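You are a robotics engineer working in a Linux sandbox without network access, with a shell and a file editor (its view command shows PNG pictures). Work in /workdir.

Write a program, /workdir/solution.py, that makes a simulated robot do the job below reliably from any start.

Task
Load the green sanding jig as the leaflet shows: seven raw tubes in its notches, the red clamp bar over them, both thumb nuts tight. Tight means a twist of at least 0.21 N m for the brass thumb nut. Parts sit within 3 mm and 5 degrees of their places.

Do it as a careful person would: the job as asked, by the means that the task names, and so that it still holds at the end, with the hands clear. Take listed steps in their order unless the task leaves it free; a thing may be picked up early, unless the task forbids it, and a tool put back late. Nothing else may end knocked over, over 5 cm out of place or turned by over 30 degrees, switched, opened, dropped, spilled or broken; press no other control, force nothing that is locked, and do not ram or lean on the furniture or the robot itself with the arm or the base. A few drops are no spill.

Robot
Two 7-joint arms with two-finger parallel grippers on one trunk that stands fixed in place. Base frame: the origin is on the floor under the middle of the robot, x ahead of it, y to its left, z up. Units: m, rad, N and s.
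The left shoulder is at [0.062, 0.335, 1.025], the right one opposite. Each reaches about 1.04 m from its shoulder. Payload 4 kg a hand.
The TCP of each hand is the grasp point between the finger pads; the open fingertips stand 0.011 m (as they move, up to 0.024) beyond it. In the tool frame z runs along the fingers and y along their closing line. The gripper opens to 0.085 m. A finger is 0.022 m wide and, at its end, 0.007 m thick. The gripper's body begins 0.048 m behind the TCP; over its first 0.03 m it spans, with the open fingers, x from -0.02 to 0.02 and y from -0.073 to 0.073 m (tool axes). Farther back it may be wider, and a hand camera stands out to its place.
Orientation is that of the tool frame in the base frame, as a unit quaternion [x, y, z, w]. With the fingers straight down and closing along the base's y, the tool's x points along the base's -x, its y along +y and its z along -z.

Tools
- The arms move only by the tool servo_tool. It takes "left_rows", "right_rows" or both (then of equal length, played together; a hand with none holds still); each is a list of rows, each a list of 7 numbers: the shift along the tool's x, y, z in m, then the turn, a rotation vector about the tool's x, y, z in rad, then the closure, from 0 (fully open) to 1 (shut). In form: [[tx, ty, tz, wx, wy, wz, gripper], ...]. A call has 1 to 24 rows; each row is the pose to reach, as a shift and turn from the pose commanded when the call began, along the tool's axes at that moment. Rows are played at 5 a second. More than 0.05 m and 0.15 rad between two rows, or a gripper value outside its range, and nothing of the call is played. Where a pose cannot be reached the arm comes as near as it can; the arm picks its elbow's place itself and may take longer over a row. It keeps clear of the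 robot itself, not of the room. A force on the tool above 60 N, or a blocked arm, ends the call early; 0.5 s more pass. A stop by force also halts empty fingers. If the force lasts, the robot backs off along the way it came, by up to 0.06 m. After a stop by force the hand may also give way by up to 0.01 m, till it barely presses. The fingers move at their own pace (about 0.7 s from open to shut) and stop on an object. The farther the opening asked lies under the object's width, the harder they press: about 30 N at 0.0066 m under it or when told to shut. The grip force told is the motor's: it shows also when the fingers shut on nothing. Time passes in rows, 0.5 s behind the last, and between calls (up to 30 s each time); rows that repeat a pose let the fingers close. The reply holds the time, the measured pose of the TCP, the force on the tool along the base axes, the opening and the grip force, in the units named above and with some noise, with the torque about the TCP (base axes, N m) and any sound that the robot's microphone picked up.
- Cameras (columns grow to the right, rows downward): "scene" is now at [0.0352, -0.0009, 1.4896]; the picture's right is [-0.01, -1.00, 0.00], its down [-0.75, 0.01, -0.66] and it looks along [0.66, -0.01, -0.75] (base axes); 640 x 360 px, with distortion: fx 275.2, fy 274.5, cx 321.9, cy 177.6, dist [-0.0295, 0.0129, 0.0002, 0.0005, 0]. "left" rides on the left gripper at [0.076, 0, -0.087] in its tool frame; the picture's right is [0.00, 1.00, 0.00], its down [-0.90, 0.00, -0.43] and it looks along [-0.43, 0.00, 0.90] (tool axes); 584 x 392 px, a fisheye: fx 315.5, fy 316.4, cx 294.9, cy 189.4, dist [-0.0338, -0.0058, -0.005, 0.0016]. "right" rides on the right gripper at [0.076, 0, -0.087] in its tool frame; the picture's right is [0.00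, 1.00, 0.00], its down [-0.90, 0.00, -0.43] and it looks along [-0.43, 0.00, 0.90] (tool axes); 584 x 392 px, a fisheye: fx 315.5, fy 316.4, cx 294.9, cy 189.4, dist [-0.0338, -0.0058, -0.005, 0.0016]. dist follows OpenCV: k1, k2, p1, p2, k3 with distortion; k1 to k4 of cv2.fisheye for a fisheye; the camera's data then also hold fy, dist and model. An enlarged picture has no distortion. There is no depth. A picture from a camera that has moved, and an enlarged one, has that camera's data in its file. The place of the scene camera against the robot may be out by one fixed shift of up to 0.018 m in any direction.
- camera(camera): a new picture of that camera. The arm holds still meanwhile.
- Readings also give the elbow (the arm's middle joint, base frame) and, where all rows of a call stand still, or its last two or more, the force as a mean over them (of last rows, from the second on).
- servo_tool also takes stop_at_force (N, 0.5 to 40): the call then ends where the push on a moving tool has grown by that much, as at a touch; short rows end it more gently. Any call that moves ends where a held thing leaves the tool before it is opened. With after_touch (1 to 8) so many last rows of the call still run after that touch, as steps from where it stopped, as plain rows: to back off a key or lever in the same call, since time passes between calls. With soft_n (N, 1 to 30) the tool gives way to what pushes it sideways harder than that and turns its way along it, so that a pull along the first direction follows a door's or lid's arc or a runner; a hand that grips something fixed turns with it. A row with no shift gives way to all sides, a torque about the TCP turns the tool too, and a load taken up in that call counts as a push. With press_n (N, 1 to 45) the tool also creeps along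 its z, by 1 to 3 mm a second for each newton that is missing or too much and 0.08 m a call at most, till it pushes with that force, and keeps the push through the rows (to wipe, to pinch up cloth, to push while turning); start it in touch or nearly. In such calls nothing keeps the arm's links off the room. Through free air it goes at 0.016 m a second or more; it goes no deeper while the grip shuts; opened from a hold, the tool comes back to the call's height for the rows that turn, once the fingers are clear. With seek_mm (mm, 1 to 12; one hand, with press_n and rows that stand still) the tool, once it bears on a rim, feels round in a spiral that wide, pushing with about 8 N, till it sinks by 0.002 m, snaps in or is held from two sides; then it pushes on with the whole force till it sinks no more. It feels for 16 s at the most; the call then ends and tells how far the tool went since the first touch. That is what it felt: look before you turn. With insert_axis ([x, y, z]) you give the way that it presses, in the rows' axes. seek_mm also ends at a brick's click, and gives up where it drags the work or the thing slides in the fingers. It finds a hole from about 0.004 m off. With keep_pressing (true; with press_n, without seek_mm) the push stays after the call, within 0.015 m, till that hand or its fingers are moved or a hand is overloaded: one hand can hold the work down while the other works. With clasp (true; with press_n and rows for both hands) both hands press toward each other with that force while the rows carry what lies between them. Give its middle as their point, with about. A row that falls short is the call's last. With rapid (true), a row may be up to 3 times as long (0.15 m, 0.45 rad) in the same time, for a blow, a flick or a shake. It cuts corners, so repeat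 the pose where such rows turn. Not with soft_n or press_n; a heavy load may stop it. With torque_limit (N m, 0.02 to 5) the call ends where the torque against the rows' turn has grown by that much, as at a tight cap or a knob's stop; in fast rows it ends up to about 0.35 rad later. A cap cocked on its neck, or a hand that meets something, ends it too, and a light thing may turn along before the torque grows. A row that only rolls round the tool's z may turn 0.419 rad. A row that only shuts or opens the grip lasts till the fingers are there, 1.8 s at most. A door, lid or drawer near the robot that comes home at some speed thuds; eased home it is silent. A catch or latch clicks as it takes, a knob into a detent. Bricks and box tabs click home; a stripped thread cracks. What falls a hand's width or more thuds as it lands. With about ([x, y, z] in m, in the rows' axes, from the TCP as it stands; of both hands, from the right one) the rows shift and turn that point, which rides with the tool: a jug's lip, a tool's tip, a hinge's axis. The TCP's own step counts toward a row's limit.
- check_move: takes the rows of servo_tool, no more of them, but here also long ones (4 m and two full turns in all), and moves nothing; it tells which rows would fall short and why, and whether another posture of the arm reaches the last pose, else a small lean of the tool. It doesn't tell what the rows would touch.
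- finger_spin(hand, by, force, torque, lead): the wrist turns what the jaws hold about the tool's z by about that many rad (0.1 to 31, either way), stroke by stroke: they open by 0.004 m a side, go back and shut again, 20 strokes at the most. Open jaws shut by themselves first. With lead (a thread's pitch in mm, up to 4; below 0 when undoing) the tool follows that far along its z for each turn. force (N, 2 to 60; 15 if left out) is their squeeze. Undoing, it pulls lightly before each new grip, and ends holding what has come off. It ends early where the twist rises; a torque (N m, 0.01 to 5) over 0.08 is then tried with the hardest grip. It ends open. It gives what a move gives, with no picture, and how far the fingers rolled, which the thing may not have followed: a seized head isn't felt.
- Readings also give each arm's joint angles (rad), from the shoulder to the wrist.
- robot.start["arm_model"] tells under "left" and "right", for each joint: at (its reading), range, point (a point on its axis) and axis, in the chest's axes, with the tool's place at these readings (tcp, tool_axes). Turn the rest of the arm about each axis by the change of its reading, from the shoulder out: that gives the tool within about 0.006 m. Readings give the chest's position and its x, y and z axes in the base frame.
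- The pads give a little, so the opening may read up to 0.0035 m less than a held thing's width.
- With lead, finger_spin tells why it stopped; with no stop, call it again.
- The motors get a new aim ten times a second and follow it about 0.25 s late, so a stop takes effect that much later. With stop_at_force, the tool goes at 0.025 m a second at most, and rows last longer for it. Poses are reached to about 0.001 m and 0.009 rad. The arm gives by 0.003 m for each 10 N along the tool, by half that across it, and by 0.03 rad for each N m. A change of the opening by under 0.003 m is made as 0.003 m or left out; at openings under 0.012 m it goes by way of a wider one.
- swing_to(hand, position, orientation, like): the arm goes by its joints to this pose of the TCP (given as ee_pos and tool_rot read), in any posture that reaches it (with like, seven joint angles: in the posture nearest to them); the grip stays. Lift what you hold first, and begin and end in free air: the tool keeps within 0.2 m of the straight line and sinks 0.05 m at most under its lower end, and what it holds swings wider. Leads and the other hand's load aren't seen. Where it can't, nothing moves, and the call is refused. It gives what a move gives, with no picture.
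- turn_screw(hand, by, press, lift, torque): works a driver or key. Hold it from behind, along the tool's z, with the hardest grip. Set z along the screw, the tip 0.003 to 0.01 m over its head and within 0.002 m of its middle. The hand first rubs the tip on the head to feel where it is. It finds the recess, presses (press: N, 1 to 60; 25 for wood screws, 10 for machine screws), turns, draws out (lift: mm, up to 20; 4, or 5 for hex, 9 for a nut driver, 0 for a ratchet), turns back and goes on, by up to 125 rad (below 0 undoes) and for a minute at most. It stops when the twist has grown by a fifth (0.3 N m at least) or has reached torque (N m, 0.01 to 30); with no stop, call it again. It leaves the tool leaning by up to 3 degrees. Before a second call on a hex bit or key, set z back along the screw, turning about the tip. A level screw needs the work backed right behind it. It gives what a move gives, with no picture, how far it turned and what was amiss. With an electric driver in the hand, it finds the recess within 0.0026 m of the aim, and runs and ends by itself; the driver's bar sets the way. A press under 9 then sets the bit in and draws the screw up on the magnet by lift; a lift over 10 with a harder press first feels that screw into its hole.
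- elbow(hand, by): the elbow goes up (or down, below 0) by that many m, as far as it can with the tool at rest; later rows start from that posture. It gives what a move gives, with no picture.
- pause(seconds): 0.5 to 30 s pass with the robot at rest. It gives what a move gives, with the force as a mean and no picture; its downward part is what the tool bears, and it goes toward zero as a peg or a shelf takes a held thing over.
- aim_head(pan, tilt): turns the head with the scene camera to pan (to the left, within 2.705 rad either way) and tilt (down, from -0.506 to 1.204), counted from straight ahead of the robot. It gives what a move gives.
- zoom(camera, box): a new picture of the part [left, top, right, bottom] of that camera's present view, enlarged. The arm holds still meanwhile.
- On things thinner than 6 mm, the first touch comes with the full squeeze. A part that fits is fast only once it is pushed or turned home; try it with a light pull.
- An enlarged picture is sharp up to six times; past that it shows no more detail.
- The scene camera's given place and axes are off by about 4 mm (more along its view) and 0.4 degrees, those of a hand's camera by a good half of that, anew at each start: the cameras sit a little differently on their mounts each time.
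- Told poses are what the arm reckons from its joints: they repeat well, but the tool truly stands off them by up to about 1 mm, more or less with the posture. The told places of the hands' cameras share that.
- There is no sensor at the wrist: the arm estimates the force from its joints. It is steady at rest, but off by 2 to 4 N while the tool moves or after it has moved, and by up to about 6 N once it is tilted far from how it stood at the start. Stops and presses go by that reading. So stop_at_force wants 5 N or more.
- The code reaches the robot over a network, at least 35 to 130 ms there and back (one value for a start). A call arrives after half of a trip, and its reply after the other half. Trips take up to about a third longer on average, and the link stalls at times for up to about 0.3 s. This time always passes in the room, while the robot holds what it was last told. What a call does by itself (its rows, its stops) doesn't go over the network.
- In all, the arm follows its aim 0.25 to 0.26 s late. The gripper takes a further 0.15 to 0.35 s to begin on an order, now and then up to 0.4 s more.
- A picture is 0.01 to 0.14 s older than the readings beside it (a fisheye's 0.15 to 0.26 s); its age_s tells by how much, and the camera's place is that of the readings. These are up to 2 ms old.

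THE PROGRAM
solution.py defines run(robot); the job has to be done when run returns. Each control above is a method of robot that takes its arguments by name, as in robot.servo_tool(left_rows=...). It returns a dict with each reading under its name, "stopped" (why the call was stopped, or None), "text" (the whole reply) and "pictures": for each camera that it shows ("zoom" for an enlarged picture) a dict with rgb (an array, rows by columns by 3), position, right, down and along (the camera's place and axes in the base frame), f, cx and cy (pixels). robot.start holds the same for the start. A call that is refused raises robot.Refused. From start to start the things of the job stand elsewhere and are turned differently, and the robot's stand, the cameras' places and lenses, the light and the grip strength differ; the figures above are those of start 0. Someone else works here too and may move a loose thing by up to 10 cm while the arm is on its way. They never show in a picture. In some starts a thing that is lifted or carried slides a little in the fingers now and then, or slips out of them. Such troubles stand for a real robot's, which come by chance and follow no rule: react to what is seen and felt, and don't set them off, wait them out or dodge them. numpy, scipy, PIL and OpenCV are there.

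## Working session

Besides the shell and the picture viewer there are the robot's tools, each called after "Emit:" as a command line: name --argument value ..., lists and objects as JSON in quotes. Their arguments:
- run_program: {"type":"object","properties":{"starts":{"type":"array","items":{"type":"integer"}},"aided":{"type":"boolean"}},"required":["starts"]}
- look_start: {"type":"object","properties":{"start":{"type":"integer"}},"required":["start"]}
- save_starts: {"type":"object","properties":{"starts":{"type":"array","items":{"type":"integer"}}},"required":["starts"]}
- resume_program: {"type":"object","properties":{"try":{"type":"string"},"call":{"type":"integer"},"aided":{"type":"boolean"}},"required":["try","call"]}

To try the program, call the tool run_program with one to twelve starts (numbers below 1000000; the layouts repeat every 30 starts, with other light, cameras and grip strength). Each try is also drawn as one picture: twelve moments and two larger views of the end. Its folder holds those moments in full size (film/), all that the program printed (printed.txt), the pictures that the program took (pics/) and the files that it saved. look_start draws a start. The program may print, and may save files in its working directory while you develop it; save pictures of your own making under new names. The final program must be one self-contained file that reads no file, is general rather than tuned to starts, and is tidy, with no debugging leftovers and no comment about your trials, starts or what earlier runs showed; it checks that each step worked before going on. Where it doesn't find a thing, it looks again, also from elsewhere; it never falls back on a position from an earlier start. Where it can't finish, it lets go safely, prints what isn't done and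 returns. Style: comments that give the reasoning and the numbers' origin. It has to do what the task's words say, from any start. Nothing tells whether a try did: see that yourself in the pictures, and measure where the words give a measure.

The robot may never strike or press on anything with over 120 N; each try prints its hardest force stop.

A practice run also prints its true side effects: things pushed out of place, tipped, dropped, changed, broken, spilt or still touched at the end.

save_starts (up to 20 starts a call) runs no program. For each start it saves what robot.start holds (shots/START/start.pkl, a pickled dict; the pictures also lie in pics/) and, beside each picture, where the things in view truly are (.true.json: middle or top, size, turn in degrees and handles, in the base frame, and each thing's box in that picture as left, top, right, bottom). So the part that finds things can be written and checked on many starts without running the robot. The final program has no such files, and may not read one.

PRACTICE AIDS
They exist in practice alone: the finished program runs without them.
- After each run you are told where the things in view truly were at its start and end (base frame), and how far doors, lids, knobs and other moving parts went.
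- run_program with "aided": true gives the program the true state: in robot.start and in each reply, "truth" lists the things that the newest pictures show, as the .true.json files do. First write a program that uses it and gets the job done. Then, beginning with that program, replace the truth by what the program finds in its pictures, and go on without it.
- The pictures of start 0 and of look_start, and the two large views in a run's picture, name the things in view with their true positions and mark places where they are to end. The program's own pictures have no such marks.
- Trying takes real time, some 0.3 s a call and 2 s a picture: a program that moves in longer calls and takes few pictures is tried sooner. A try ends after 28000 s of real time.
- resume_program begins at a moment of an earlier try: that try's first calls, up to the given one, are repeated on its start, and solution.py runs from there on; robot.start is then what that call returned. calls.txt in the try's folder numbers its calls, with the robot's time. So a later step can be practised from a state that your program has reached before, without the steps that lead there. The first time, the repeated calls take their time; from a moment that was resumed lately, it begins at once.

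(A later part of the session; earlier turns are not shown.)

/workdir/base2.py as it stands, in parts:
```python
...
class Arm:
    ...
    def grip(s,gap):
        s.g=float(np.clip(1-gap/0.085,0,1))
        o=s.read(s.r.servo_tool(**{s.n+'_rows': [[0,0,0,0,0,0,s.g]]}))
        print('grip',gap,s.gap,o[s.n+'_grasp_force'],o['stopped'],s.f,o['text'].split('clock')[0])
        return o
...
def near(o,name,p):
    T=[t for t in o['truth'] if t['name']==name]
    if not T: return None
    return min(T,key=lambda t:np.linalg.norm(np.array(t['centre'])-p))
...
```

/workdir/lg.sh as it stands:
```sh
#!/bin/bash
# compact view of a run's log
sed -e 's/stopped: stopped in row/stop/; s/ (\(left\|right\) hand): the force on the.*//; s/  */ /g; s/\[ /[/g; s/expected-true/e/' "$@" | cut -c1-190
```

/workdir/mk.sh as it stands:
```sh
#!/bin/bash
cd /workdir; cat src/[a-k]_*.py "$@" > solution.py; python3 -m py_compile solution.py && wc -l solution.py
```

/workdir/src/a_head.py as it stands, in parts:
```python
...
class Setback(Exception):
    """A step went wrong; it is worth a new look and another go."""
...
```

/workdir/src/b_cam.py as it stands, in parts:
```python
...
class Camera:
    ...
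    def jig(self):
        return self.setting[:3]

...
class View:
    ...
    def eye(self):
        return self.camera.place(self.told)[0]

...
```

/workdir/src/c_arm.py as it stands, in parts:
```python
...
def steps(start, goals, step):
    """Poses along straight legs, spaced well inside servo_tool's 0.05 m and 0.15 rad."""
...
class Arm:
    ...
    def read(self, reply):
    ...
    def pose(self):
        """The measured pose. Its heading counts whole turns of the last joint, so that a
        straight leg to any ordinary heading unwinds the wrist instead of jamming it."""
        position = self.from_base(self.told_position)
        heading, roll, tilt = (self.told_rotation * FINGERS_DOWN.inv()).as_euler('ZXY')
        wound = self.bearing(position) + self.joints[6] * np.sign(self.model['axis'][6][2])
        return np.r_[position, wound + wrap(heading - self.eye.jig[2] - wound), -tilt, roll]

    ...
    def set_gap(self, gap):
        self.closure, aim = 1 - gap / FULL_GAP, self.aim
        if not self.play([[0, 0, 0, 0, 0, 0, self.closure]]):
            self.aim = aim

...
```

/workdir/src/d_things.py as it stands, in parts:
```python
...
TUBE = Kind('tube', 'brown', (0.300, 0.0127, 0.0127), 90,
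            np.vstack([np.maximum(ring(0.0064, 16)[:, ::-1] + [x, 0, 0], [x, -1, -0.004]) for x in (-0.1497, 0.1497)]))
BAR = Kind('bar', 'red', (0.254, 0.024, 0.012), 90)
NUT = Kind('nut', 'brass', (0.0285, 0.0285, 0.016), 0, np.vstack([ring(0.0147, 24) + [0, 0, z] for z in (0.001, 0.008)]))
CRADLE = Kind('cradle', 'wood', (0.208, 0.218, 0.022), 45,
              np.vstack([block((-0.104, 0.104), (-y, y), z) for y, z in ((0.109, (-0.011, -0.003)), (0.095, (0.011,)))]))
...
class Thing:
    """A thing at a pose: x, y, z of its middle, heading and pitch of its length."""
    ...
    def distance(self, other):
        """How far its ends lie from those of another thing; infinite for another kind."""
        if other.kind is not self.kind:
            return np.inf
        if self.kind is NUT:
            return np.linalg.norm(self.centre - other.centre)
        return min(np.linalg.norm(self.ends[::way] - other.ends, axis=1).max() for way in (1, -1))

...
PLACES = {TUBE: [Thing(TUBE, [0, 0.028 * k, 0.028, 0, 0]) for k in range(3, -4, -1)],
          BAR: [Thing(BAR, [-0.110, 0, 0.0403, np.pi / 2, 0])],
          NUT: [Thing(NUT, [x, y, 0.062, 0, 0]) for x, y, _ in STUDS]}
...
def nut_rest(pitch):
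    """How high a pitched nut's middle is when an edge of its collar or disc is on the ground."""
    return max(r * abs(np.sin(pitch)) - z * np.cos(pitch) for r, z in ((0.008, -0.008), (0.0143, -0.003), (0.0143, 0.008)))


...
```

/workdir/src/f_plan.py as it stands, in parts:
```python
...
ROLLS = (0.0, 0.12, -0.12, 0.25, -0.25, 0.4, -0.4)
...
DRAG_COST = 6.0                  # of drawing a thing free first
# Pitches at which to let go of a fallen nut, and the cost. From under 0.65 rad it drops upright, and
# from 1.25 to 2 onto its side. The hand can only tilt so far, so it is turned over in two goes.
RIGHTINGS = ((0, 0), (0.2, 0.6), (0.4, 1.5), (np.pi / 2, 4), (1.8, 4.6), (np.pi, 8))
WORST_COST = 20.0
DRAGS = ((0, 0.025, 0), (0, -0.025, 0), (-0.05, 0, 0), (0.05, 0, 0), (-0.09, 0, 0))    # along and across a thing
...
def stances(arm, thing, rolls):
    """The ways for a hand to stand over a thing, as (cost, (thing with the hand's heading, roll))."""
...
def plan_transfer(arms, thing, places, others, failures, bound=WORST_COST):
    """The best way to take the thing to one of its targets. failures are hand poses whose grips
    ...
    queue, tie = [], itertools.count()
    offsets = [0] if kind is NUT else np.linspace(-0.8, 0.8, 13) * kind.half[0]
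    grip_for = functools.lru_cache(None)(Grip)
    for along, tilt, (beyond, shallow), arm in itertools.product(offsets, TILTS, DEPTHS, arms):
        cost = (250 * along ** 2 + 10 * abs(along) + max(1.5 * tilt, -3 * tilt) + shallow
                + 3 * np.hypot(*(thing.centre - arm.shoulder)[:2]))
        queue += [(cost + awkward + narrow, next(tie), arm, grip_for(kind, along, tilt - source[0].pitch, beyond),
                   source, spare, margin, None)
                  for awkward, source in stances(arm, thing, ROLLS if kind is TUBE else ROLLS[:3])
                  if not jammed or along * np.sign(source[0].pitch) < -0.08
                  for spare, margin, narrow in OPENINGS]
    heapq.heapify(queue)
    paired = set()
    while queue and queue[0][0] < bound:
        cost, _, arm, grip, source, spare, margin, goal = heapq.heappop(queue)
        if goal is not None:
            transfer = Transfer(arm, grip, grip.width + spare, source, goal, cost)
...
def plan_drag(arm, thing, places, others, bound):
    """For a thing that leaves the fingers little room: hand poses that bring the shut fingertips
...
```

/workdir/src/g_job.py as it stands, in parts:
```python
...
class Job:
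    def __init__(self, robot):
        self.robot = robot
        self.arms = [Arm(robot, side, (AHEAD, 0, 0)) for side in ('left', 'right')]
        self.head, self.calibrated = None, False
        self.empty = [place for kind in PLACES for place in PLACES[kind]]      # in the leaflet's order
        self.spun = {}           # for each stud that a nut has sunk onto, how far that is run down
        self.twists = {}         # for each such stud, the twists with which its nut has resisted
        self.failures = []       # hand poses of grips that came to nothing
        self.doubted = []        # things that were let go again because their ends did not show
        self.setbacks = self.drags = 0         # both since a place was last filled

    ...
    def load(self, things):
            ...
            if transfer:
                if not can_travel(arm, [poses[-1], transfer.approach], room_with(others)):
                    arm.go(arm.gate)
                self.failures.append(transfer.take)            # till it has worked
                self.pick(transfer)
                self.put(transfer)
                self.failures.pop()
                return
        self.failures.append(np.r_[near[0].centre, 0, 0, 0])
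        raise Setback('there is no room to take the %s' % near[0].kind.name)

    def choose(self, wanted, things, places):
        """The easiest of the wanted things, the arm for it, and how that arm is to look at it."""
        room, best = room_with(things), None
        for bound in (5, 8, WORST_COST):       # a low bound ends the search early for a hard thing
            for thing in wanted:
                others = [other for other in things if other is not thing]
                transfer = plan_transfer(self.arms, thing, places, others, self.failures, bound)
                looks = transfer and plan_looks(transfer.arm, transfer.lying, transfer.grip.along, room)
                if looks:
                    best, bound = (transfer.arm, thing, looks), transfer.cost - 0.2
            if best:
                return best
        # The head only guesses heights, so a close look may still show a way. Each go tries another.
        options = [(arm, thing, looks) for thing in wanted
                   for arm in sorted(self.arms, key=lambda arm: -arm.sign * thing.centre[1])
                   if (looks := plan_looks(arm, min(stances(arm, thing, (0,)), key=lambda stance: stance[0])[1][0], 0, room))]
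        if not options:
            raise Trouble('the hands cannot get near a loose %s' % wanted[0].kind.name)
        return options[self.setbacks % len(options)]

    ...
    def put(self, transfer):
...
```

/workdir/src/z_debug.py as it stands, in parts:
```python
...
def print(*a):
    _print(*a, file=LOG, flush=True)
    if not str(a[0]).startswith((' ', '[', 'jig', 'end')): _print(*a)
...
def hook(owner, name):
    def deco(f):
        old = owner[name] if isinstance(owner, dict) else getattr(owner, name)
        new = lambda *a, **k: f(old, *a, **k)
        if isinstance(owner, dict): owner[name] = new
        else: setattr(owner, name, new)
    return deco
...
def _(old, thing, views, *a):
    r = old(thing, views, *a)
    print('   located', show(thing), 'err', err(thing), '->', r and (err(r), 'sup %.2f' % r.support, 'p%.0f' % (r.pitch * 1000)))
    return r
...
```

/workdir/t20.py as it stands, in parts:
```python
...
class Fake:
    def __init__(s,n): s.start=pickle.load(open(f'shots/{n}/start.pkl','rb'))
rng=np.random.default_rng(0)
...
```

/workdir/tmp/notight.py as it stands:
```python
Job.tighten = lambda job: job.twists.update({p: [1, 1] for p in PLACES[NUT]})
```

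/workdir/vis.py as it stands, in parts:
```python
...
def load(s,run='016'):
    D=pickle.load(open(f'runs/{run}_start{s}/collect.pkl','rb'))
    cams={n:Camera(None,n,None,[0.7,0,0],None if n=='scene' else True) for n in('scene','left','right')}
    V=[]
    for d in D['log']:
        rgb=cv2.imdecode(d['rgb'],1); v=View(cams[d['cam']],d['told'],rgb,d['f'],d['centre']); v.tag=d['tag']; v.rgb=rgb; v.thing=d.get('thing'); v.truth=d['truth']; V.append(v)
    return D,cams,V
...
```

```bash
cd /workdir && cat > t25.py <<'E'
exec(open('vis.py').read())
from multiprocessing import Pool
class Fake:
    def __init__(s,n): s.start=pickle.load(open(f'shots/{n}/start.pkl','rb'))
def one(i):
    rng=np.random.default_rng(i); job=Job(Fake(0)); jig=[rng.choice([.685,.735]),rng.choice([-.072,-.022,.028,.078,.128]),0]
    for a in job.arms: a.eye.setting[:3]=jig
    others=PLACES[TUBE]+PLACES[BAR]+[Thing(CRADLE,[0,-0.262,0.011,0,0])]
    others+=[PLACES[NUT][0]] if rng.random()<.5 else [Thing(NUT,[rng.uniform(-.15,.1),rng.uniform(.2,.3),.008,0,0])]
    where=rng.choice(['bench','tubes','cradle','plate'],p=[.6,.25,.05,.1])
    p=rng.choice([.68,np.pi/2,np.pi]) if where!='tubes' else rng.choice([.7,2.2,2.6]); h=rng.uniform(0,6.28)
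    c={'bench':[rng.uniform(-.17,.14),rng.uniform(.15,.32),nut_rest(p)],'tubes':[rng.uniform(-.07,.08),0.014+0.028*rng.integers(-3,3),.038],
       'cradle':[rng.uniform(-.06,.06),rng.uniform(-.33,-.2),nut_rest(p)+.008],'plate':[rng.uniform(-.02,.1),.112,nut_rest(p)+.01]}[where]
    if where=='tubes': h=rng.choice([-1,1])*np.pi/2
    nut=Thing(NUT,[*c,h,p]); out='%d %s %s %s p%.0f h%.0f:'%(i,jig[:2],where,np.int32(nut.centre*1000),np.degrees(p),np.degrees(h))
    if any(o.kind is NUT and o.distance(nut)<.035 for o in others): return out+' skip'
    for go in range(5):
        t0=time.time()
        try: arm,_,_=job.choose([Thing(NUT,[*nut.centre,0,0])],others+[],PLACES[NUT][1:])
        except Trouble: return out+' NOLOOK'
        t=plan_transfer([arm],nut,PLACES[NUT][1:],others,[])
        if not t: return out+' NOPLAN %s %.0fs'%(arm.side,time.time()-t0)
        out+=' [%s t%.2f b%.0f h%.0f>t%.2f h%.0f q%.0f c%.0f %.0fs]'%(arm.side[0],t.take[4],t.grip.beyond*1000,np.degrees(t.take[3]),t.put[4],np.degrees(t.put[3]),np.degrees(t.target.pitch),t.cost,time.time()-t0)
        q=abs(t.target.pitch)
        if q<.6: return out
        q=np.pi/2 if q<2 else np.pi
        nut=Thing(NUT,[*t.target.centre[:2],nut_rest(q),t.target.heading+np.pi*(t.target.pitch<0),q])
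    return out+' LOOP'
cv2.setNumThreads(1)
for l in Pool(2).imap(one,range(int(sys.argv[1]),int(sys.argv[2]))): print(l.replace('np.float64','').replace('(','').replace(')',''),flush=True)
E
OMP_NUM_THREADS=1 timeout 550 python3 t25.py 0 24
```

```text
0 [0.735, 0.078] bench [112 253  11] p39 h293: NOPLAN left 0s
1 [0.685, 0.028] bench [-43 243   8] p180 h298: [l t-0.25 b20 h0>t1.09 h90 q-103 c8 2s] [l t0.15 b18 h90>t0.15 h-0 q-90 c7 1s] [l t-0.25 b20 h-0>t0.92 h90 q-23 c5 1s]
2 [0.735, -0.022] tubes [-61 -70  38] p126 h-90: [r t0.00 b22 h90>t0.63 h-0 q-90 c7 0s] [l t0.00 b18 h-0>t0.00 h-0 q-90 c6 1s] [l t0.00 b18 h-0>t0.00 h-0 q-90 c6 1s] [l t0.00 b18 h-0>t0.00 h-0 q-90 c6 1s] [l t0.00 b18 h-0>t0.00 h-0 q-90 c6 1s] LOOP
3 [0.735, -0.072] tubes [-46  14  38] p149 h90: [r t0.00 b22 h-90>t0.80 h0 q-103 c9 1s] [l t0.00 b18 h0>t0.00 h0 q-90 c6 1s] [l t0.00 b18 h0>t0.00 h0 q-90 c6 1s] [l t0.00 b18 h0>t0.00 h0 q-90 c6 1s] [l t0.00 b18 h0>t0.00 h0 q-90 c6 1s] LOOP
4 [0.735, 0.128] tubes [ 11 -14  38] p40 h-90: [l t0.30 b23 h-90>t-0.40 h-0 q0 c5 0s]
5 [0.735, 0.128] bench [-155  158   11] p39 h147: [l t0.00 b18 h-33>t0.48 h45 q-11 c3 1s]
6 [0.685, 0.028] bench [ 26 264  14] p90 h355: [l t0.00 b18 h-5>t0.00 h-0 q90 c6 1s] [l t0.00 b18 h-0>t0.00 h-0 q90 c6 1s] [l t0.00 b18 h-0>t0.00 h-0 q90 c6 1s] [l t0.00 b18 h-0>t0.00 h-0 q90 c6 1s] [l t0.00 b18 h-0>t0.00 h-0 q90 c6 1s] LOOP
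7 [0.735, 0.078] bench [ 84 285  11] p39 h2: [l t0.45 b18 h2>t-0.23 h45 q0 c3 0s]
8 [0.735, -0.022] cradle [ -31 -296   19] p39 h158: [r t0.00 b18 h-22>t0.48 h45 q-11 c3 0s]
9 [0.685, 0.128] tubes [67 42 38] p149 h90: [l t0.00 b23 h-90>t0.80 h90 q-103 c10 1s] [l t0.00 b18 h-90>t0.00 h0 q90 c7 1s] [l t0.00 b18 h0>t0.00 h0 q90 c6 1s] [l t0.00 b18 h0>t0.00 h0 q90 c6 1s] [l t0.00 b18 h0>t0.00 h0 q90 c6 1s] LOOP
10 [0.735, 0.128] tubes [ 56 -70  38] p126 h-90: NOPLAN left 0s
11 [0.685, -0.072] tubes [-50 -70  38] p149 h-90: [r t0.00 b22 h90>t0.80 h90 q-103 c8 1s] [l t0.15 b18 h90>t0.15 h0 q-90 c7 1s] [l t0.00 b18 h0>t0.00 h0 q-90 c6 1s] [l t0.00 b18 h0>t0.00 h0 q-90 c6 1s] [l t0.00 b18 h0>t0.00 h0 q-90 c6 1s] LOOP
12 [0.735, -0.022] bench [-134  302   14] p90 h241: [l t0.60 b18 h61>t0.60 h45 q-90 c7 1s] [l t0.00 b18 h45>t0.00 h-0 q-90 c6 1s] [l t0.00 b18 h-0>t0.00 h-0 q-90 c6 1s] [l t0.00 b18 h-0>t0.00 h-0 q-90 c6 1s] [l t0.00 b18 h-0>t0.00 h-0 q-90 c6 1s] LOOP
13 [0.735, 0.128] bench [-169  304    8] p180 h221: [l t-0.45 b22 h-68>t0.89 h90 q-103 c9 2s] [l t0.00 b18 h90>t0.00 h0 q-90 c7 2s] [l t0.00 b18 h0>t0.00 h0 q-90 c6 1s] [l t0.00 b18 h0>t0.00 h0 q-90 c6 1s] [l t0.00 b18 h0>t0.00 h0 q-90 c6 1s] LOOP
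14 [0.685, 0.128] tubes [37 70 38] p126 h90: [l t0.00 b22 h-90>t0.63 h90 q-90 c8 1s] [l t0.00 b18 h90>t0.00 h-0 q-90 c7 2s] [l t-0.25 b20 h-0>t0.92 h90 q-23 c5 2s]
15 [0.735, 0.078] bench [-62 227   8] p180 h259: skip
16 [0.735, 0.028] bench [-163  298   14] p90 h224: [l t0.45 b22 h44>t0.45 h45 q-90 c8 2s] [l t0.00 b18 h45>t0.00 h-0 q-90 c6 2s] [l t0.00 b18 h-0>t0.00 h-0 q-90 c6 1s] [l t0.00 b18 h-0>t0.00 h-0 q-90 c6 1s] [l t0.00 b18 h-0>t0.00 h-0 q-90 c6 1s] LOOP
17 [0.735, 0.128] bench [-50 222   8] p180 h77: [l t-0.25 b20 h23>t1.09 h90 q-103 c8 2s] [l t0.00 b18 h-90>t0.00 h0 q90 c7 1s] [l t0.00 b18 h0>t0.00 h0 q90 c6 1s] [l t0.00 b18 h0>t0.00 h0 q90 c6 1s] [l t0.00 b18 h0>t0.00 h0 q90 c6 1s] LOOP
18 [0.735, -0.022] plate [ 88 112  18] p180 h232: NOPLAN left 2s
19 [0.735, 0.028] bench [ -3 202  11] p39 h281: [l t0.00 b18 h-79>t-0.48 h-45 q11 c4 0s]
20 [0.735, -0.022] bench [-147  166   11] p39 h147: [l t0.00 b18 h-33>t0.48 h45 q-11 c3 0s]
21 [0.685, 0.078] tubes [31 70 38] p126 h90: [l t0.00 b22 h-90>t0.63 h45 q-90 c7 1s] [l t-0.25 b20 h45>t0.92 h90 q-23 c5 2s]
22 [0.735, -0.022] bench [136 294  11] p39 h165: NOPLAN left 1s
23 [0.685, 0.078] tubes [ 0 70 38] p126 h-90: [l t0.00 b22 h-90>t-0.63 h-90 q90 c8 0s] [l t0.00 b18 h-90>t0.00 h-0 q90 c6 1s] [l t0.00 b18 h-0>t0.00 h-0 q90 c6 1s] [l t0.00 b18 h-0>t0.00 h-0 q90 c6 1s] [l t0.00 b18 h-0>t0.00 h-0 q90 c6 1s] LOOP
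```

```bash
cd /workdir && python3 - <<'E'
p='src/f_plan.py'; s=open(p).read()
a=s.index('# Pitches at which to let go'); b=s.index('WORST_COST = 20.0')
s=s[:a]+'''# Pitches at which to let go of a fallen nut, and the cost. From under 0.65 rad it drops upright, up
# to 1.25 onto the edge of its disc, and up to 2 onto its side; from there another go takes it on.
RIGHTINGS = ((0, 0), (0.25, 0.6), (0.5, 1.5), (0.9, 4), (np.pi / 2, 7), (1.8, 7.3), (np.pi, 13))
'''+s[b:]
s=s.replace("stances(arm, thing, ROLLS if kind is TUBE else ROLLS[:3])","stances(arm, thing, ROLLS if kind is TUBE or thing.pitch else ROLLS[:3])")
open(p,'w').write(s)
p='src/g_job.py'; s=open(p).read()
s=s.replace('''        self.doubted = []  ''','''        self.baulked = []        # each arm that found no room at a thing, with that thing
        self.doubted = []  ''')
s=s.replace('''        self.failures.append(np.r_[near[0].centre, 0, 0, 0])
        raise Setback('there is no room''','''        self.baulked.append((arm, near[0]))
        raise Setback('there is no room''')
s=s.replace('''                transfer = plan_transfer(self.arms, thing, places, others, self.failures, bound)
''','''                arms = [arm for arm in self.arms
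                        if not any(arm is tried and thing.distance(old) < 0.005 for tried, old in self.baulked)]
                transfer = plan_transfer(arms, thing, places, others, self.failures, bound)
''')
open(p,'w').write(s)
s=open('t25.py').read()
s=s.replace("""        if not t: return out+' NOPLAN %s %.0fs'%(arm.side,time.time()-t0)
""","""        if not t:
            out+=' noplan %s %.0fs'%(arm.side,time.time()-t0)
            if plan_drag(arm,nut,PLACES[NUT][1:],others,WORST_COST): return out+' drag %.0fs'%(time.time()-t0)
            job.baulked.append((arm,Thing(NUT,[*nut.centre,0,0]))); job.setbacks+=1
            if job.setbacks>1: return out+' STUCK'
            continue
""").replace("q=np.pi/2 if q<2 else np.pi","q=.68 if q<1.2 else np.pi/2 if q<2 else np.pi")
open('t25.py','w').write(s)
E
OMP_NUM_THREADS=1 timeout 570 python3 t25.py 0 60 > tmp/t25.txt; grep -c . tmp/t25.txt; grep "noplan\|LOOP\|NOLOOK" tmp/t25.txt | cut -c1-220; awk -F'[' '{print NF-3}' tmp/t25.txt | sort | uniq -c; grep -o "[0-9]*s\]" tmp/t25.txt | sort -n | tail -2
```

```text
60
10 [0.735, 0.128] tubes [ 56 -70  38] p126 h-90: noplan left 0s noplan left 1s STUCK
18 [0.735, -0.022] plate [ 88 112  18] p180 h232: noplan left 2s noplan right 1s STUCK
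25 [0.735, -0.072] bench [-110  318   14] p90 h1: noplan left 1s noplan right 0s drag 1s
32 [0.735, -0.072] tubes [-1 70 38] p126 h-90: noplan left 0s noplan right 0s STUCK
35 [0.685, -0.022] plate [ 77 112  21] p39 h35: noplan left 4s drag 4s
53 [0.735, -0.072] bench [ 44 319  11] p39 h295: noplan left 2s noplan right 1s STUCK
56 [0.685, 0.078] plate [-16 112  24] p90 h196: noplan left 0s noplan right 0s STUCK
58 [0.735, -0.022] tubes [ 68 -70  38] p149 h90: noplan right 0s noplan left 1s STUCK
      9 0
     25 1
     15 2
     11 3
5s]
6s]
```

```bash
cd /workdir && cat > tmp/nutdrops.py <<'E'
import random
RND = random.Random(); CUR = dict(n=0)
@hook(Job, 'find_jig')
def _(old, job):
    old(job); RND.seed(int(job.arms[0].told_position[0] * 1e6) + int(job.head.jig[1] * 1e7))
@hook(Job, 'pick')
def _(old, job, t):
    due = t.grip.kind is NUT and t.target.centre[2] > 0.05 and CUR['n'] < (2 if len(job.empty) == 2 else 4)
    CUR['drop'] = t if due else None
    if due: CUR['n'] += 1; job.setbacks = 0
    old(job, t)
@hook(Arm, 'go')
def _(old, arm, *goals, **o):
    t = CUR.get('drop')
    if t and o.get('step') == 0.025:
        CUR['drop'] = None
        path = steps(arm.pose, goals, 0.025); i = RND.randrange(0, len(path) - 1)
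        old(arm, *path[:i + 1], step=0.04)
        arm.set_gap(t.grip.width + 0.008); arm.set_gap(0)
        print('      DROP %d/%d' % (i, len(path)), arm.pose[:3] * 1000)
        raise Setback('drop')
    old(arm, *goals, **o)
_print = lambda *a, **k: __import__('builtins').print(*a, **k) if k else None
E
./mk.sh src/z_debug.py tmp/notight.py tmp/nutdrops.py
```

```text
1594 solution.py
```

Emit:
run_program --starts '[424,425,426,427,428,429,430,432,434,435]' --aided true

```text
start 424: the program ran to its end; ended at 427 s after 237 calls; force stops 0; side effects: none; picture: runs/046_start424/film.png
truly, at the start (base frame, m): raw tube middle [0.674, -0.325, 0.762], turned -2.0 degrees; raw tube middle [0.674, -0.294, 0.762], turned -2.0 degrees; raw tube middle [0.675, -0.263, 0.762], turned -2.0 degrees; raw tube middle [0.676, -0.232, 0.762], turned -2.0 degrees; raw tube middle [0.677, -0.201, 0.762], turned -2.0 degrees; raw tube middle [0.678, -0.17, 0.762], turned -2.0 degrees; raw tube middle [0.678, -0.139, 0.762], turned -2.0 degrees; red clamp bar middle [0.75, 0.342, 0.746], turned 3.0 degrees; brass thumb nut middle [0.683, 0.253, 0.748], turned 118.0 degrees; brass thumb nut middle [0.799, 0.226, 0.748], turned 114.0 degrees; long wooden cradle middle [0.676, -0.232, 0.751], turned -2.0 degrees; leaflet middle [0.919, 0.028, 0.885], turned -90.0 degrees
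truly, at the end (base frame, m):

start 425: the program ran to its end; ended at 407 s after 222 calls; force stops 0; side effects: none; picture: runs/046_start425/film.png
truly, at the start (base frame, m): raw tube middle [0.677, -0.373, 0.762], turned -2.0 degrees; raw tube middle [0.678, -0.342, 0.762], turned -2.0 degrees; raw tube middle [0.679, -0.311, 0.762], turned -2.0 degrees; raw tube middle [0.68, -0.28, 0.762], turned -2.0 degrees; raw tube middle [0.681, -0.249, 0.762], turned -2.0 degrees; raw tube middle [0.682, -0.218, 0.762], turned -2.0 degrees; raw tube middle [0.683, -0.187, 0.762], turned -2.0 degrees; red clamp bar middle [0.645, 0.151, 0.746], turned -3.0 degrees; brass thumb nut middle [0.756, 0.234, 0.748], turned 6.0 degrees; brass thumb nut middle [0.547, 0.23, 0.748], turned -175.0 degrees; long wooden cradle middle [0.68, -0.28, 0.751], turned -2.0 degrees
truly, at the end (base frame, m): raw tube middle [0.686, -0.106, 0.768], turned 0.0 degrees; raw tube middle [0.686, -0.077, 0.768], turned 0.0 degrees; raw tube middle [0.685, -0.05, 0.768], turned 0.0 degrees; raw tube middle [0.684, -0.022, 0.768], turned 0.0 degrees; raw tube middle [0.686, 0.007, 0.768], turned 0.0 degrees; raw tube middle [0.685, 0.034, 0.768], turned 0.0 degrees; raw tube middle [0.685, 0.062, 0.768], turned 0.0 degrees; red clamp bar middle [0.576, -0.022, 0.78], turned -90.0 degrees; brass thumb nut middle [0.756, 0.234, 0.748], turned 6.0 degrees; brass thumb nut middle [0.567, 0.27, 0.748], turned 178.0 degrees; long wooden cradle middle [0.68, -0.28, 0.751], turned -2.0 degrees

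start 426: the program ran to its end; ended at 438 s after 226 calls; force stops 0; side effects: none; picture: runs/046_start426/film.png
truly, at the start (base frame, m): raw tube middle [0.685, -0.323, 0.762], turned 0.0 degrees; raw tube middle [0.685, -0.292, 0.762], turned 0.0 degrees; raw tube middle [0.685, -0.261, 0.762], turned 0.0 degrees; raw tube middle [0.685, -0.23, 0.762], turned 0.0 degrees; raw tube middle [0.712, -0.356, 0.746], turned 178.0 degrees; raw tube middle [0.685, -0.168, 0.762], turned 0.0 degrees; raw tube middle [0.634, 0.07, 0.759], turned -103.0 degrees; red clamp bar middle [0.614, 0.227, 0.746], turned 27.0 degrees; brass thumb nut middle [0.785, 0.244, 0.748], turned -134.0 degrees; brass thumb nut middle [0.578, 0.331, 0.748], turned 83.0 degrees; long wooden cradle middle [0.685, -0.23, 0.751], turned 0.0 degrees
truly, at the end (base frame, m):

start 427: the program ran to its end; ended at 576 s after 313 calls; force stops 0; side effects: none; picture: runs/046_start427/film.png
truly, at the start (base frame, m): raw tube middle [0.671, -0.372, 0.762], turned -2.0 degrees; raw tube middle [0.672, -0.341, 0.762], turned -2.0 degrees; raw tube middle [0.674, -0.31, 0.762], turned -2.0 degrees; raw tube middle [0.675, -0.279, 0.762], turned -2.0 degrees; raw tube middle [0.676, -0.248, 0.762], turned -2.0 degrees; raw tube middle [0.677, -0.217, 0.762], turned -2.0 degrees; raw tube middle [0.678, -0.186, 0.762], turned -2.0 degrees; red clamp bar middle [0.701, 0.18, 0.746], turned 4.0 degrees; brass thumb nut middle [0.635, 0.29, 0.748], turned 102.0 degrees; brass thumb nut middle [0.53, 0.249, 0.748], turned -154.0 degrees; long wooden cradle middle [0.675, -0.279, 0.751], turned -2.0 degrees
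truly, at the end (base frame, m): raw tube middle [0.684, -0.106, 0.768], turned 0.0 degrees; raw tube middle [0.685, -0.078, 0.768], turned 0.0 degrees; raw tube middle [0.685, -0.05, 0.768], turned 0.0 degrees; raw tube middle [0.685, -0.022, 0.768], turned 0.0 degrees; raw tube middle [0.685, 0.005, 0.768], turned 0.0 degrees; raw tube middle [0.685, 0.035, 0.768], turned 0.0 degrees; raw tube middle [0.685, 0.062, 0.768], turned 0.0 degrees; red clamp bar middle [0.575, -0.022, 0.78], turned -90.0 degrees; brass thumb nut middle [0.575, -0.135, 0.802], turned 99.0 degrees; brass thumb nut middle [0.575, 0.091, 0.802], turned -121.0 degrees; long wooden cradle middle [0.675, -0.279, 0.751], turned -2.0 degrees

start 428: the program ran to its end; ended at 518 s after 279 calls; force stops 0; side effects: none; picture: runs/046_start428/film.png
truly, at the start (base frame, m): raw tube middle [0.685, -0.273, 0.762], turned 0.0 degrees; raw tube middle [0.685, -0.242, 0.762], turned 0.0 degrees; raw tube middle [0.685, -0.211, 0.762], turned 0.0 degrees; raw tube middle [0.685, -0.18, 0.762], turned 0.0 degrees; raw tube middle [0.685, -0.149, 0.762], turned 0.0 degrees; raw tube middle [0.685, -0.118, 0.762], turned 0.0 degrees; raw tube middle [0.685, -0.087, 0.762], turned 0.0 degrees; red clamp bar middle [0.67, 0.25, 0.746], turned -1.0 degrees; brass thumb nut middle [0.613, 0.325, 0.748], turned 67.0 degrees; brass thumb nut middle [0.704, 0.325, 0.748], turned -91.0 degrees; long wooden cradle middle [0.685, -0.18, 0.751], turned 0.0 degrees
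truly, at the end (base frame, m): raw tube middle [0.685, -0.006, 0.768], turned 0.0 degrees; raw tube middle [0.685, 0.023, 0.768], turned 0.0 degrees; raw tube middle [0.685, 0.051, 0.768], turned 0.0 degrees; raw tube middle [0.684, 0.078, 0.768], turned 0.0 degrees; raw tube middle [0.686, 0.106, 0.768], turned 0.0 degrees; raw tube middle [0.685, 0.134, 0.768], turned 0.0 degrees; raw tube middle [0.684, 0.163, 0.768], turned 0.0 degrees; red clamp bar middle [0.576, 0.077, 0.78], turned -90.0 degrees; brass thumb nut middle [0.643, 0.123, 0.779], turned 112.0 degrees; brass thumb nut middle [0.575, 0.191, 0.802], turned -112.0 degrees; long wooden cradle middle [0.685, -0.18, 0.751], turned 0.0 degrees; leaflet middle [0.919, 0.078, 0.885], turned -90.0 degrees

start 429: the program ran to its end; ended at 421 s after 222 calls; force stops 0; side effects: none; picture: runs/046_start429/film.png
truly, at the start (base frame, m): raw tube middle [0.675, -0.271, 0.762], turned -1.0 degrees; raw tube middle [0.676, -0.24, 0.762], turned -1.0 degrees; raw tube middle [0.677, -0.209, 0.762], turned -1.0 degrees; raw tube middle [0.72, 0.132, 0.757], turned 62.0 degrees; raw tube middle [0.678, -0.147, 0.762], turned -1.0 degrees; raw tube middle [0.679, -0.116, 0.762], turned -1.0 degrees; raw tube middle [0.679, -0.085, 0.762], turned -1.0 degrees; red clamp bar middle [0.675, 0.258, 0.746], turned -2.0 degrees; brass thumb nut middle [0.644, 0.351, 0.748], turned -169.0 degrees; brass thumb nut middle [0.788, 0.321, 0.748], turned -68.0 degrees; long wooden cradle middle [0.677, -0.178, 0.751], turned -1.0 degrees
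truly, at the end (base frame, m): raw tube middle [0.685, -0.006, 0.768], turned 0.0 degrees; raw tube middle [0.685, 0.023, 0.768], turned 0.0 degrees; raw tube middle [0.685, 0.051, 0.768], turned 0.0 degrees; raw tube middle [0.684, 0.162, 0.768], turned 0.0 degrees; raw tube middle [0.685, 0.079, 0.768], turned 0.0 degrees; raw tube middle [0.684, 0.106, 0.768], turned 0.0 degrees; raw tube middle [0.685, 0.134, 0.768], turned 0.0 degrees; red clamp bar middle [0.575, 0.077, 0.78], turned -90.0 degrees; brass thumb nut middle [0.591, 0.214, 0.754], turned 174.0 degrees; brass thumb nut middle [0.788, 0.321, 0.748], turned -68.0 degrees; long wooden cradle middle [0.677, -0.179, 0.751], turned -1.0 degrees; leaflet middle [0.919, 0.078, 0.885], turned -90.0 degrees

start 430: the program ran to its end; ended at 547 s after 296 calls; force stops 0; side effects: none; picture: runs/046_start430/film.png
truly, at the start (base frame, m): raw tube middle [0.679, -0.334, 0.762], turned 3.0 degrees; raw tube middle [0.677, -0.303, 0.762], turned 3.0 degrees; raw tube middle [0.676, -0.272, 0.762], turned 3.0 degrees; raw tube middle [0.758, -0.237, 0.762], turned 2.0 degrees; raw tube middle [0.673, -0.21, 0.762], turned 3.0 degrees; raw tube middle [0.671, -0.179, 0.762], turned 3.0 degrees; raw tube middle [0.646, 0.018, 0.756], turned 82.0 degrees; red clamp bar middle [0.639, 0.232, 0.746], turned -8.0 degrees; brass thumb nut middle [0.714, 0.308, 0.748], turned -6.0 degrees; brass thumb nut middle [0.789, 0.299, 0.748], turned -153.0 degrees; long wooden cradle middle [0.674, -0.241, 0.751], turned 3.0 degrees
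truly, at the end (base frame, m): raw tube middle [0.685, -0.028, 0.768], turned 0.0 degrees; raw tube middle [0.685, 0.028, 0.768], turned 0.0 degrees; raw tube middle [0.685, 0.056, 0.768], turned 0.0 degrees; raw tube middle [0.685, -0.056, 0.768], turned 0.0 degrees; raw tube middle [0.684, 0.0, 0.768], turned 0.0 degrees; raw tube middle [0.685, 0.084, 0.768], turned 0.0 degrees; raw tube middle [0.685, 0.113, 0.768], turned -180.0 degrees; red clamp bar middle [0.576, 0.028, 0.78], turned -90.0 degrees; brass thumb nut middle [0.642, 0.339, 0.748], turned 72.0 degrees; brass thumb nut middle [0.575, 0.141, 0.802], turned 162.0 degrees; leaflet middle [0.92, 0.097, 0.885], turned -92.0 degrees; long wooden cradle middle [0.674, -0.241, 0.751], turned 3.0 degrees

start 432: the program ran to its end; ended at 507 s after 275 calls; force stops 0; side effects: none; picture: runs/046_start432/film.png
truly, at the start (base frame, m): raw tube middle [0.676, -0.236, 0.762], turned 2.0 degrees; raw tube middle [0.675, -0.205, 0.762], turned 2.0 degrees; raw tube middle [0.674, -0.174, 0.762], turned 2.0 degrees; raw tube middle [0.672, -0.143, 0.762], turned 2.0 degrees; raw tube middle [0.671, -0.112, 0.762], turned 2.0 degrees; raw tube middle [0.67, -0.081, 0.762], turned 2.0 degrees; raw tube middle [0.739, 0.18, 0.759], turned -60.0 degrees; red clamp bar middle [0.757, 0.311, 0.746], turned 0.0 degrees; brass thumb nut middle [0.649, 0.425, 0.748], turned -64.0 degrees; brass thumb nut middle [0.835, 0.371, 0.748], turned 141.0 degrees; long wooden cradle middle [0.672, -0.143, 0.751], turned 2.0 degrees
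truly, at the end (base frame, m):

start 434: the program ran to its end; ended at 415 s after 222 calls; force stops 0; side effects: none; picture: runs/046_start434/film.png
truly, at the start (base frame, m): raw tube middle [0.717, -0.38, 0.762], turned -2.0 degrees; raw tube middle [0.718, -0.349, 0.762], turned -2.0 degrees; raw tube middle [0.719, -0.318, 0.762], turned -2.0 degrees; raw tube middle [0.72, -0.287, 0.762], turned -2.0 degrees; raw tube middle [0.677, 0.017, 0.757], turned 114.0 degrees; raw tube middle [0.722, -0.225, 0.762], turned -2.0 degrees; raw tube middle [0.723, -0.194, 0.762], turned -2.0 degrees; red clamp bar middle [0.743, 0.153, 0.746], turned 1.0 degrees; brass thumb nut middle [0.639, 0.258, 0.748], turned 176.0 degrees; brass thumb nut middle [0.735, 0.234, 0.748], turned 164.0 degrees; long wooden cradle middle [0.72, -0.287, 0.751], turned -2.0 degrees
truly, at the end (base frame, m): raw tube middle [0.735, -0.106, 0.768], turned 0.0 degrees; raw tube middle [0.735, -0.077, 0.768], turned 0.0 degrees; raw tube middle [0.735, -0.05, 0.768], turned 0.0 degrees; raw tube middle [0.735, -0.022, 0.768], turned 0.0 degrees; raw tube middle [0.736, 0.062, 0.768], turned -180.0 degrees; raw tube middle [0.735, 0.007, 0.768], turned 0.0 degrees; raw tube middle [0.736, 0.035, 0.768], turned 0.0 degrees; red clamp bar middle [0.626, -0.023, 0.78], turned -90.0 degrees; brass thumb nut middle [0.639, 0.258, 0.748], turned 176.0 degrees; brass thumb nut middle [0.674, 0.177, 0.748], turned -180.0 degrees; leaflet middle [0.969, -0.022, 0.885], turned -90.0 degrees; long wooden cradle middle [0.72, -0.287, 0.751], turned -2.0 degrees

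start 435: the program ran to its end; ended at 402 s after 222 calls; force stops 0; side effects: none; picture: runs/046_start435/film.png
truly, at the start (base frame, m): raw tube middle [0.628, -0.327, 0.762], turned 1.0 degrees; raw tube middle [0.628, -0.296, 0.762], turned 1.0 degrees; raw tube middle [0.628, -0.265, 0.762], turned 1.0 degrees; raw tube middle [0.627, -0.234, 0.762], turned 1.0 degrees; raw tube middle [0.627, -0.203, 0.762], turned 1.0 degrees; raw tube middle [0.627, -0.172, 0.762], turned 1.0 degrees; raw tube middle [0.626, -0.141, 0.762], turned 1.0 degrees; red clamp bar middle [0.687, 0.23, 0.746], turned -16.0 degrees; brass thumb nut middle [0.74, 0.337, 0.748], turned -44.0 degrees; brass thumb nut middle [0.549, 0.311, 0.748], turned -66.0 degrees; long wooden cradle middle [0.627, -0.234, 0.751], turned 1.0 degrees
truly, at the end (base frame, m):
```

```bash
cd /workdir && grep -h -A12 "Traceback" runs/046_start425/log.txt | tail -6 | cut -c1-160; grep -A40 Traceback runs/046_*/log.txt | grep "Error" | cut -c1-140
```

```text
  File "solution.py", line 1121, in work
    self.load(things)
    ~~~~~~~~~^^^^^^^^
  File "solution.py", line 1242, in load
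    measured = {old: located(old, views, things) for old in near}
                     ~~~~~~~^^^^^^^^^^^^^^^^^^^^
runs/046_start424/log.txt-AttributeError: 'Thing' object has no attribute 'support'
runs/046_start425/log.txt-AttributeError: 'Thing' object has no attribute 'support'
runs/046_start426/log.txt-AttributeError: 'Thing' object has no attribute 'support'
runs/046_start428/log.txt-AttributeError: 'Thing' object has no attribute 'support'
runs/046_start429/log.txt-AttributeError: 'Thing' object has no attribute 'support'
runs/046_start430/log.txt-AttributeError: 'Thing' object has no attribute 'support'
runs/046_start432/log.txt-AttributeError: 'Thing' object has no attribute 'support'
runs/046_start434/log.txt-AttributeError: 'Thing' object has no attribute 'support'
runs/046_start435/log.txt-AttributeError: 'Thing' object has no attribute 'support'
```

```bash
cd /workdir && sed -i "s/'sup %.2f' % r.support/'sup %.2f' % getattr(r, 'support', 0)/" src/z_debug.py && python3 - <<'E'
import pickle,glob
for f in sorted(glob.glob('runs/0[234]*/views.pkl')):
    D=pickle.load(open(f,'rb')); last=None; out=[]
    if D['jig'] is None: continue
    for d in D['log']:
        for t in d['truth'] or []:
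            if t['name']=='leaflet':
                c=(round(t['centre'][0]-D['jig'][0],3),round(t['centre'][1]-D['jig'][1],3),t['yaw'],t['tilt'])
                if c!=last: out.append((d['n'],c)); last=c
    if len(out)>1 or out and abs(out[0][1][1])>0.003: print(f,[(n,tuple(map(float,c))) for n,c in out])
E
./lg.sh runs/046_start430/log.txt | grep -v "^ end\|nutx" | sed -n '1,14p' | cut -c1-150
```

```text
runs/027_start203/views.pkl [(16, (0.234, 0.0, -90.0, 0.0)), (85, (0.236, -0.001, -90.0, 0.0))]
runs/028_start122/views.pkl [(16, (0.234, 0.0, -90.0, 0.0)), (86, (0.247, 0.001, -90.0, 0.0))]
runs/028_start128/views.pkl [(16, (0.234, 0.0, -90.0, 0.0)), (86, (0.247, 0.001, -90.0, 0.0))]
runs/046_start430/views.pkl [(15, (0.234, 0.0, -90.0, 0.0)), (180, (0.235, 0.069, -92.0, 0.0))]
jig [685. 28. 740.] [-10.8 -0.8 -0.9] [0.7 0.2 -0.8] [0.1 -0.8 0.2] t 63 0.7 0.68 0.66
[42] t 63 survey ctttttttbnn seated [] moved []
 located tube[-39.9 -10.2 16.4 82.2 0. ] err [-0.9 -0.2 0.4] h4 t0 -> ('[-0.2 -0.7 0.4] h1 t0', 'sup 0.77', 'p-0')
 [48] left along 0 tilt -0.00 beyond 19.5 open 31 h -98 roll 0.0 -> tube[0. 84. 28. -0. 0.] roll 0.0 via 0
 [54] carried gap 12.2 e [0. 0. 0.7] h0 t1
 put e [0. 0. -0.] h0 t0
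[62] t 104 survey ctttttttbnn seated [0.7] moved ['tube[0. 84. 28. -180. 0.]']
 located tube[-13.6 -207. 22.1 2.7 0. ] err [0.4 -0. 0.1] h-5 t0 -> ('[0.5 0.2 0.1] h-4 t0', 'sup 0.70', 'p0')
 located tube[-12.4 -237.9 22. 2.6 -0. ] err [-0.4 0.1 0. ] h-6 t0 -> ('[-0.2 -0.4 0.1] h-0 t0', 'sup 0.67', 'p0')
 [67] right along 0 tilt 0.30 beyond 17.5 open 19 h 3 roll 0.0 -> tube[0. 56. 28. 0. 0.] roll 0.0 via 0
 [73] carried gap 12.2 e [0. 1. 0.7] h0 t0
 put e [0. -0. -0.] h0 t0
[81] t 140 survey ctttttttbnn seated [1.3 0.8] moved ['tube[0. 56. 28. 0. 0.]']
 located tube[-9.6 -299.9 22. 2.6 -0. ] err [-0.6 0.1 0. ] h-7 t0 -> ('[-0.4 0.6 0.1] h-7 t0', 'sup 0.70', 'p0')
```

```bash
cd /workdir && python3 - <<'E'
import pickle,cv2,numpy as np
D=pickle.load(open('runs/046_start430/views.pkl','rb'))
print([(d['n'],d['cam'][0],round(float(t['centre'][1]),3)) for d in D['log'] for t in d['truth'] or [] if t['name']=='leaflet'])
S=[d for d in D['log'] if d['cam']=='scene']; print([d['n'] for d in S])
sel=[d for d in S if d['n'] in (42,62,81,100,119,138,157,176,177,195,196)]
ims=[cv2.putText(cv2.resize(cv2.imdecode(d['rgb'],1),(400,224))[...,::-1].copy(),str(d['n']),(4,20),0,0.7,(0,0,255),2) for d in sel][:9]
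while len(ims)%3: ims.append(ims[0]*0)
cv2.imwrite('tmp/m.png',np.vstack([np.hstack(ims[i:i+3]) for i in range(0,len(ims),3)]))
E
```

```text
[(15, 'l', 0.028), (17, 'l', 0.028), (19, 'l', 0.028), (21, 'l', 0.028), (23, 'l', 0.028), (29, 'r', 0.028), (31, 'r', 0.028), (33, 'r', 0.028), (35, 'r', 0.028), (37, 'r', 0.028), (46, 'l', 0.028), (48, 'l', 0.028), (52, 's', 0.028), (65, 'r', 0.028), (67, 'r', 0.028), (71, 's', 0.028), (84, 'r', 0.028), (86, 'r', 0.028), (90, 's', 0.028), (103, 'r', 0.028), (105, 'r', 0.028), (109, 's', 0.028), (122, 'r', 0.028), (124, 'r', 0.028), (128, 's', 0.028), (142, 'r', 0.028), (148, 's', 0.028), (161, 'r', 0.028), (163, 'r', 0.028), (167, 's', 0.028), (180, 'r', 0.097), (182, 'r', 0.097), (186, 's', 0.097), (199, 'l', 0.097), (201, 'l', 0.097), (206, 's', 0.097), (221, 'l', 0.097), (223, 'l', 0.097), (241, 'l', 0.097), (243, 'l', 0.097), (260, 'l', 0.097), (262, 'l', 0.097), (276, 'l', 0.097), (278, 'l', 0.097), (294, 'l', 0.097), (296, 'l', 0.097)]
[9, 10, 11, 12, 41, 42, 52, 61, 62, 71, 80, 81, 90, 99, 100, 109, 118, 119, 128, 138, 139, 148, 157, 158, 167, 176, 177, 186, 195, 196, 206, 217, 218, 237, 238, 256, 257, 272, 273, 290, 291]
```

View /workdir/tmp/m.png

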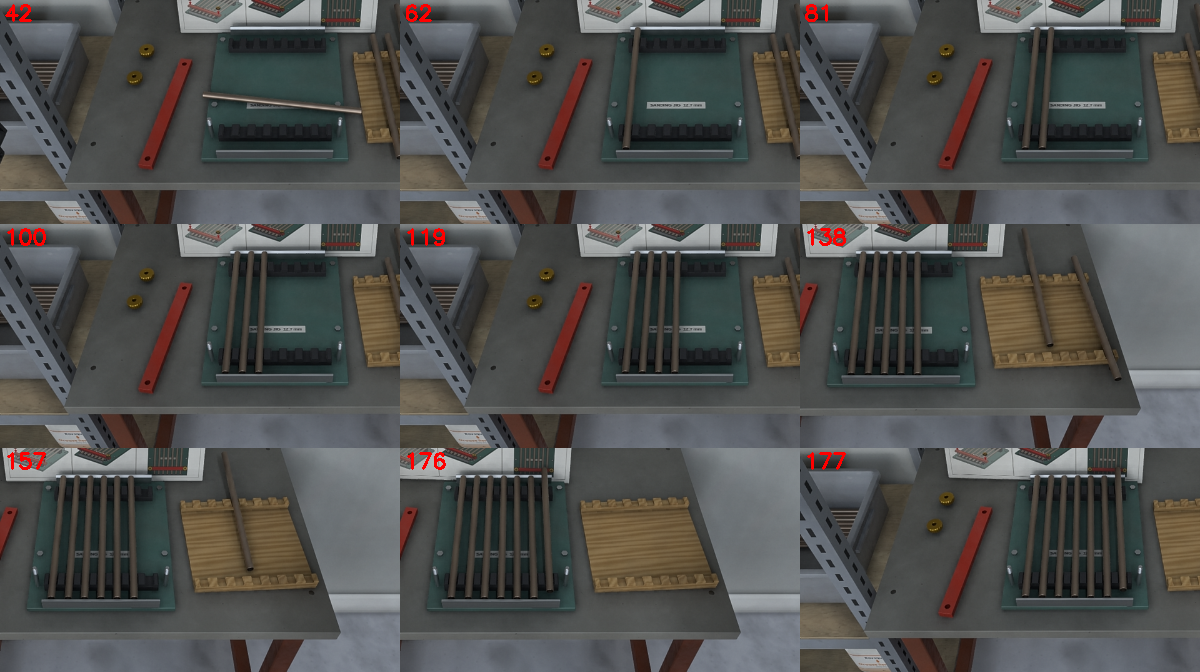

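```bash
cd /workdir && ./lg.sh runs/046_start430/log.txt | sed -n '/^\[158\]/,/^\[196\]/p' | cut -c1-200; python3 - <<'E'
import pickle,cv2,numpy as np
D=pickle.load(open('runs/046_start430/views.pkl','rb'))
for d in D['log']:
    if d['n'] in (158,161,163,167,176): print(d['n'],[np.round((np.array(t['centre'])-D['jig'])*1000).tolist()+[t['yaw']] for t in d['truth'] if t['name']=='raw tube' and t['centre'][1]-D['jig'][1]<-0.07])
d=[d for d in D['log'] if d['n']==167][0]; cv2.imwrite('tmp/m.png',cv2.imdecode(d['rgb'],1)[...,::-1])
E
```

```text
[158] t 292 survey ctttttttbnn seated [1.4 2.5 3.1 2.3 1.4 1.3] moved ['tube[0. -56. 28. 0. 0.]']
 located tube[82.9 -265.1 22.1 0.6 0. ] err [9.9 -0.1 0.1] h-24 t4 -> ('[-15.5 -0.9 0.7] h-10 t4', 'sup 0.65', 'p58')
 [163] right along 0 tilt 0.09 beyond 17.5 open 31 h 1 roll 0.0 -> tube[0. -84. 28. -0. 0.] roll 0.0 via 0
 end tube 0.50 0.14 0.31 -0.50
 [169] carried gap 12.2 e [-15. 1. 0.7] h-0 t1
 [171] stop 9
 put e [-15. 0. -5.] h-0 t2
[177] t 327 survey ctttttttbnn seated [3.1 2. 2.9 1.9 1.3 1.3] moved ['tube[15. -84. 33. 0. 0.]']
 located tube[16.4 -84. 28.1 -0.2 0. ] err [1.4 -0. -4.9] h-3 t2 -> ('[-0.2 -0. 1.1] h0 t2', 'sup 0.84', 'p28')
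 [182] right along 0 tilt -0.03 beyond 19.5 open 24 h 0 roll 0.0 -> tube[0. -84. 28. -0. 0.] roll 0.0 via 0
 end tube -0.50 -0.50 0.50 -0.50
 [188] carried gap 12.2 e [0. 1. 1.7] h-0 t1
 [190] stop 11
 put e [0. 0. -0.] h-0 t0
[196] t 360 survey ctttttttbnn seated [3.1 2.4 2.6 2.5 2.5 1.1 1.2] moved ['tube[0. -84. 28. 0. 0.]']
158 [[73.0, -265.0, 22.0, 2.0]]
161 [[73.0, -265.0, 22.0, 2.0]]
163 [[73.0, -265.0, 22.0, 2.0]]
167 [[73.0, -266.0, 22.0, 2.0]]
176 [[15.0, -84.0, 33.0, 0.0]]
```

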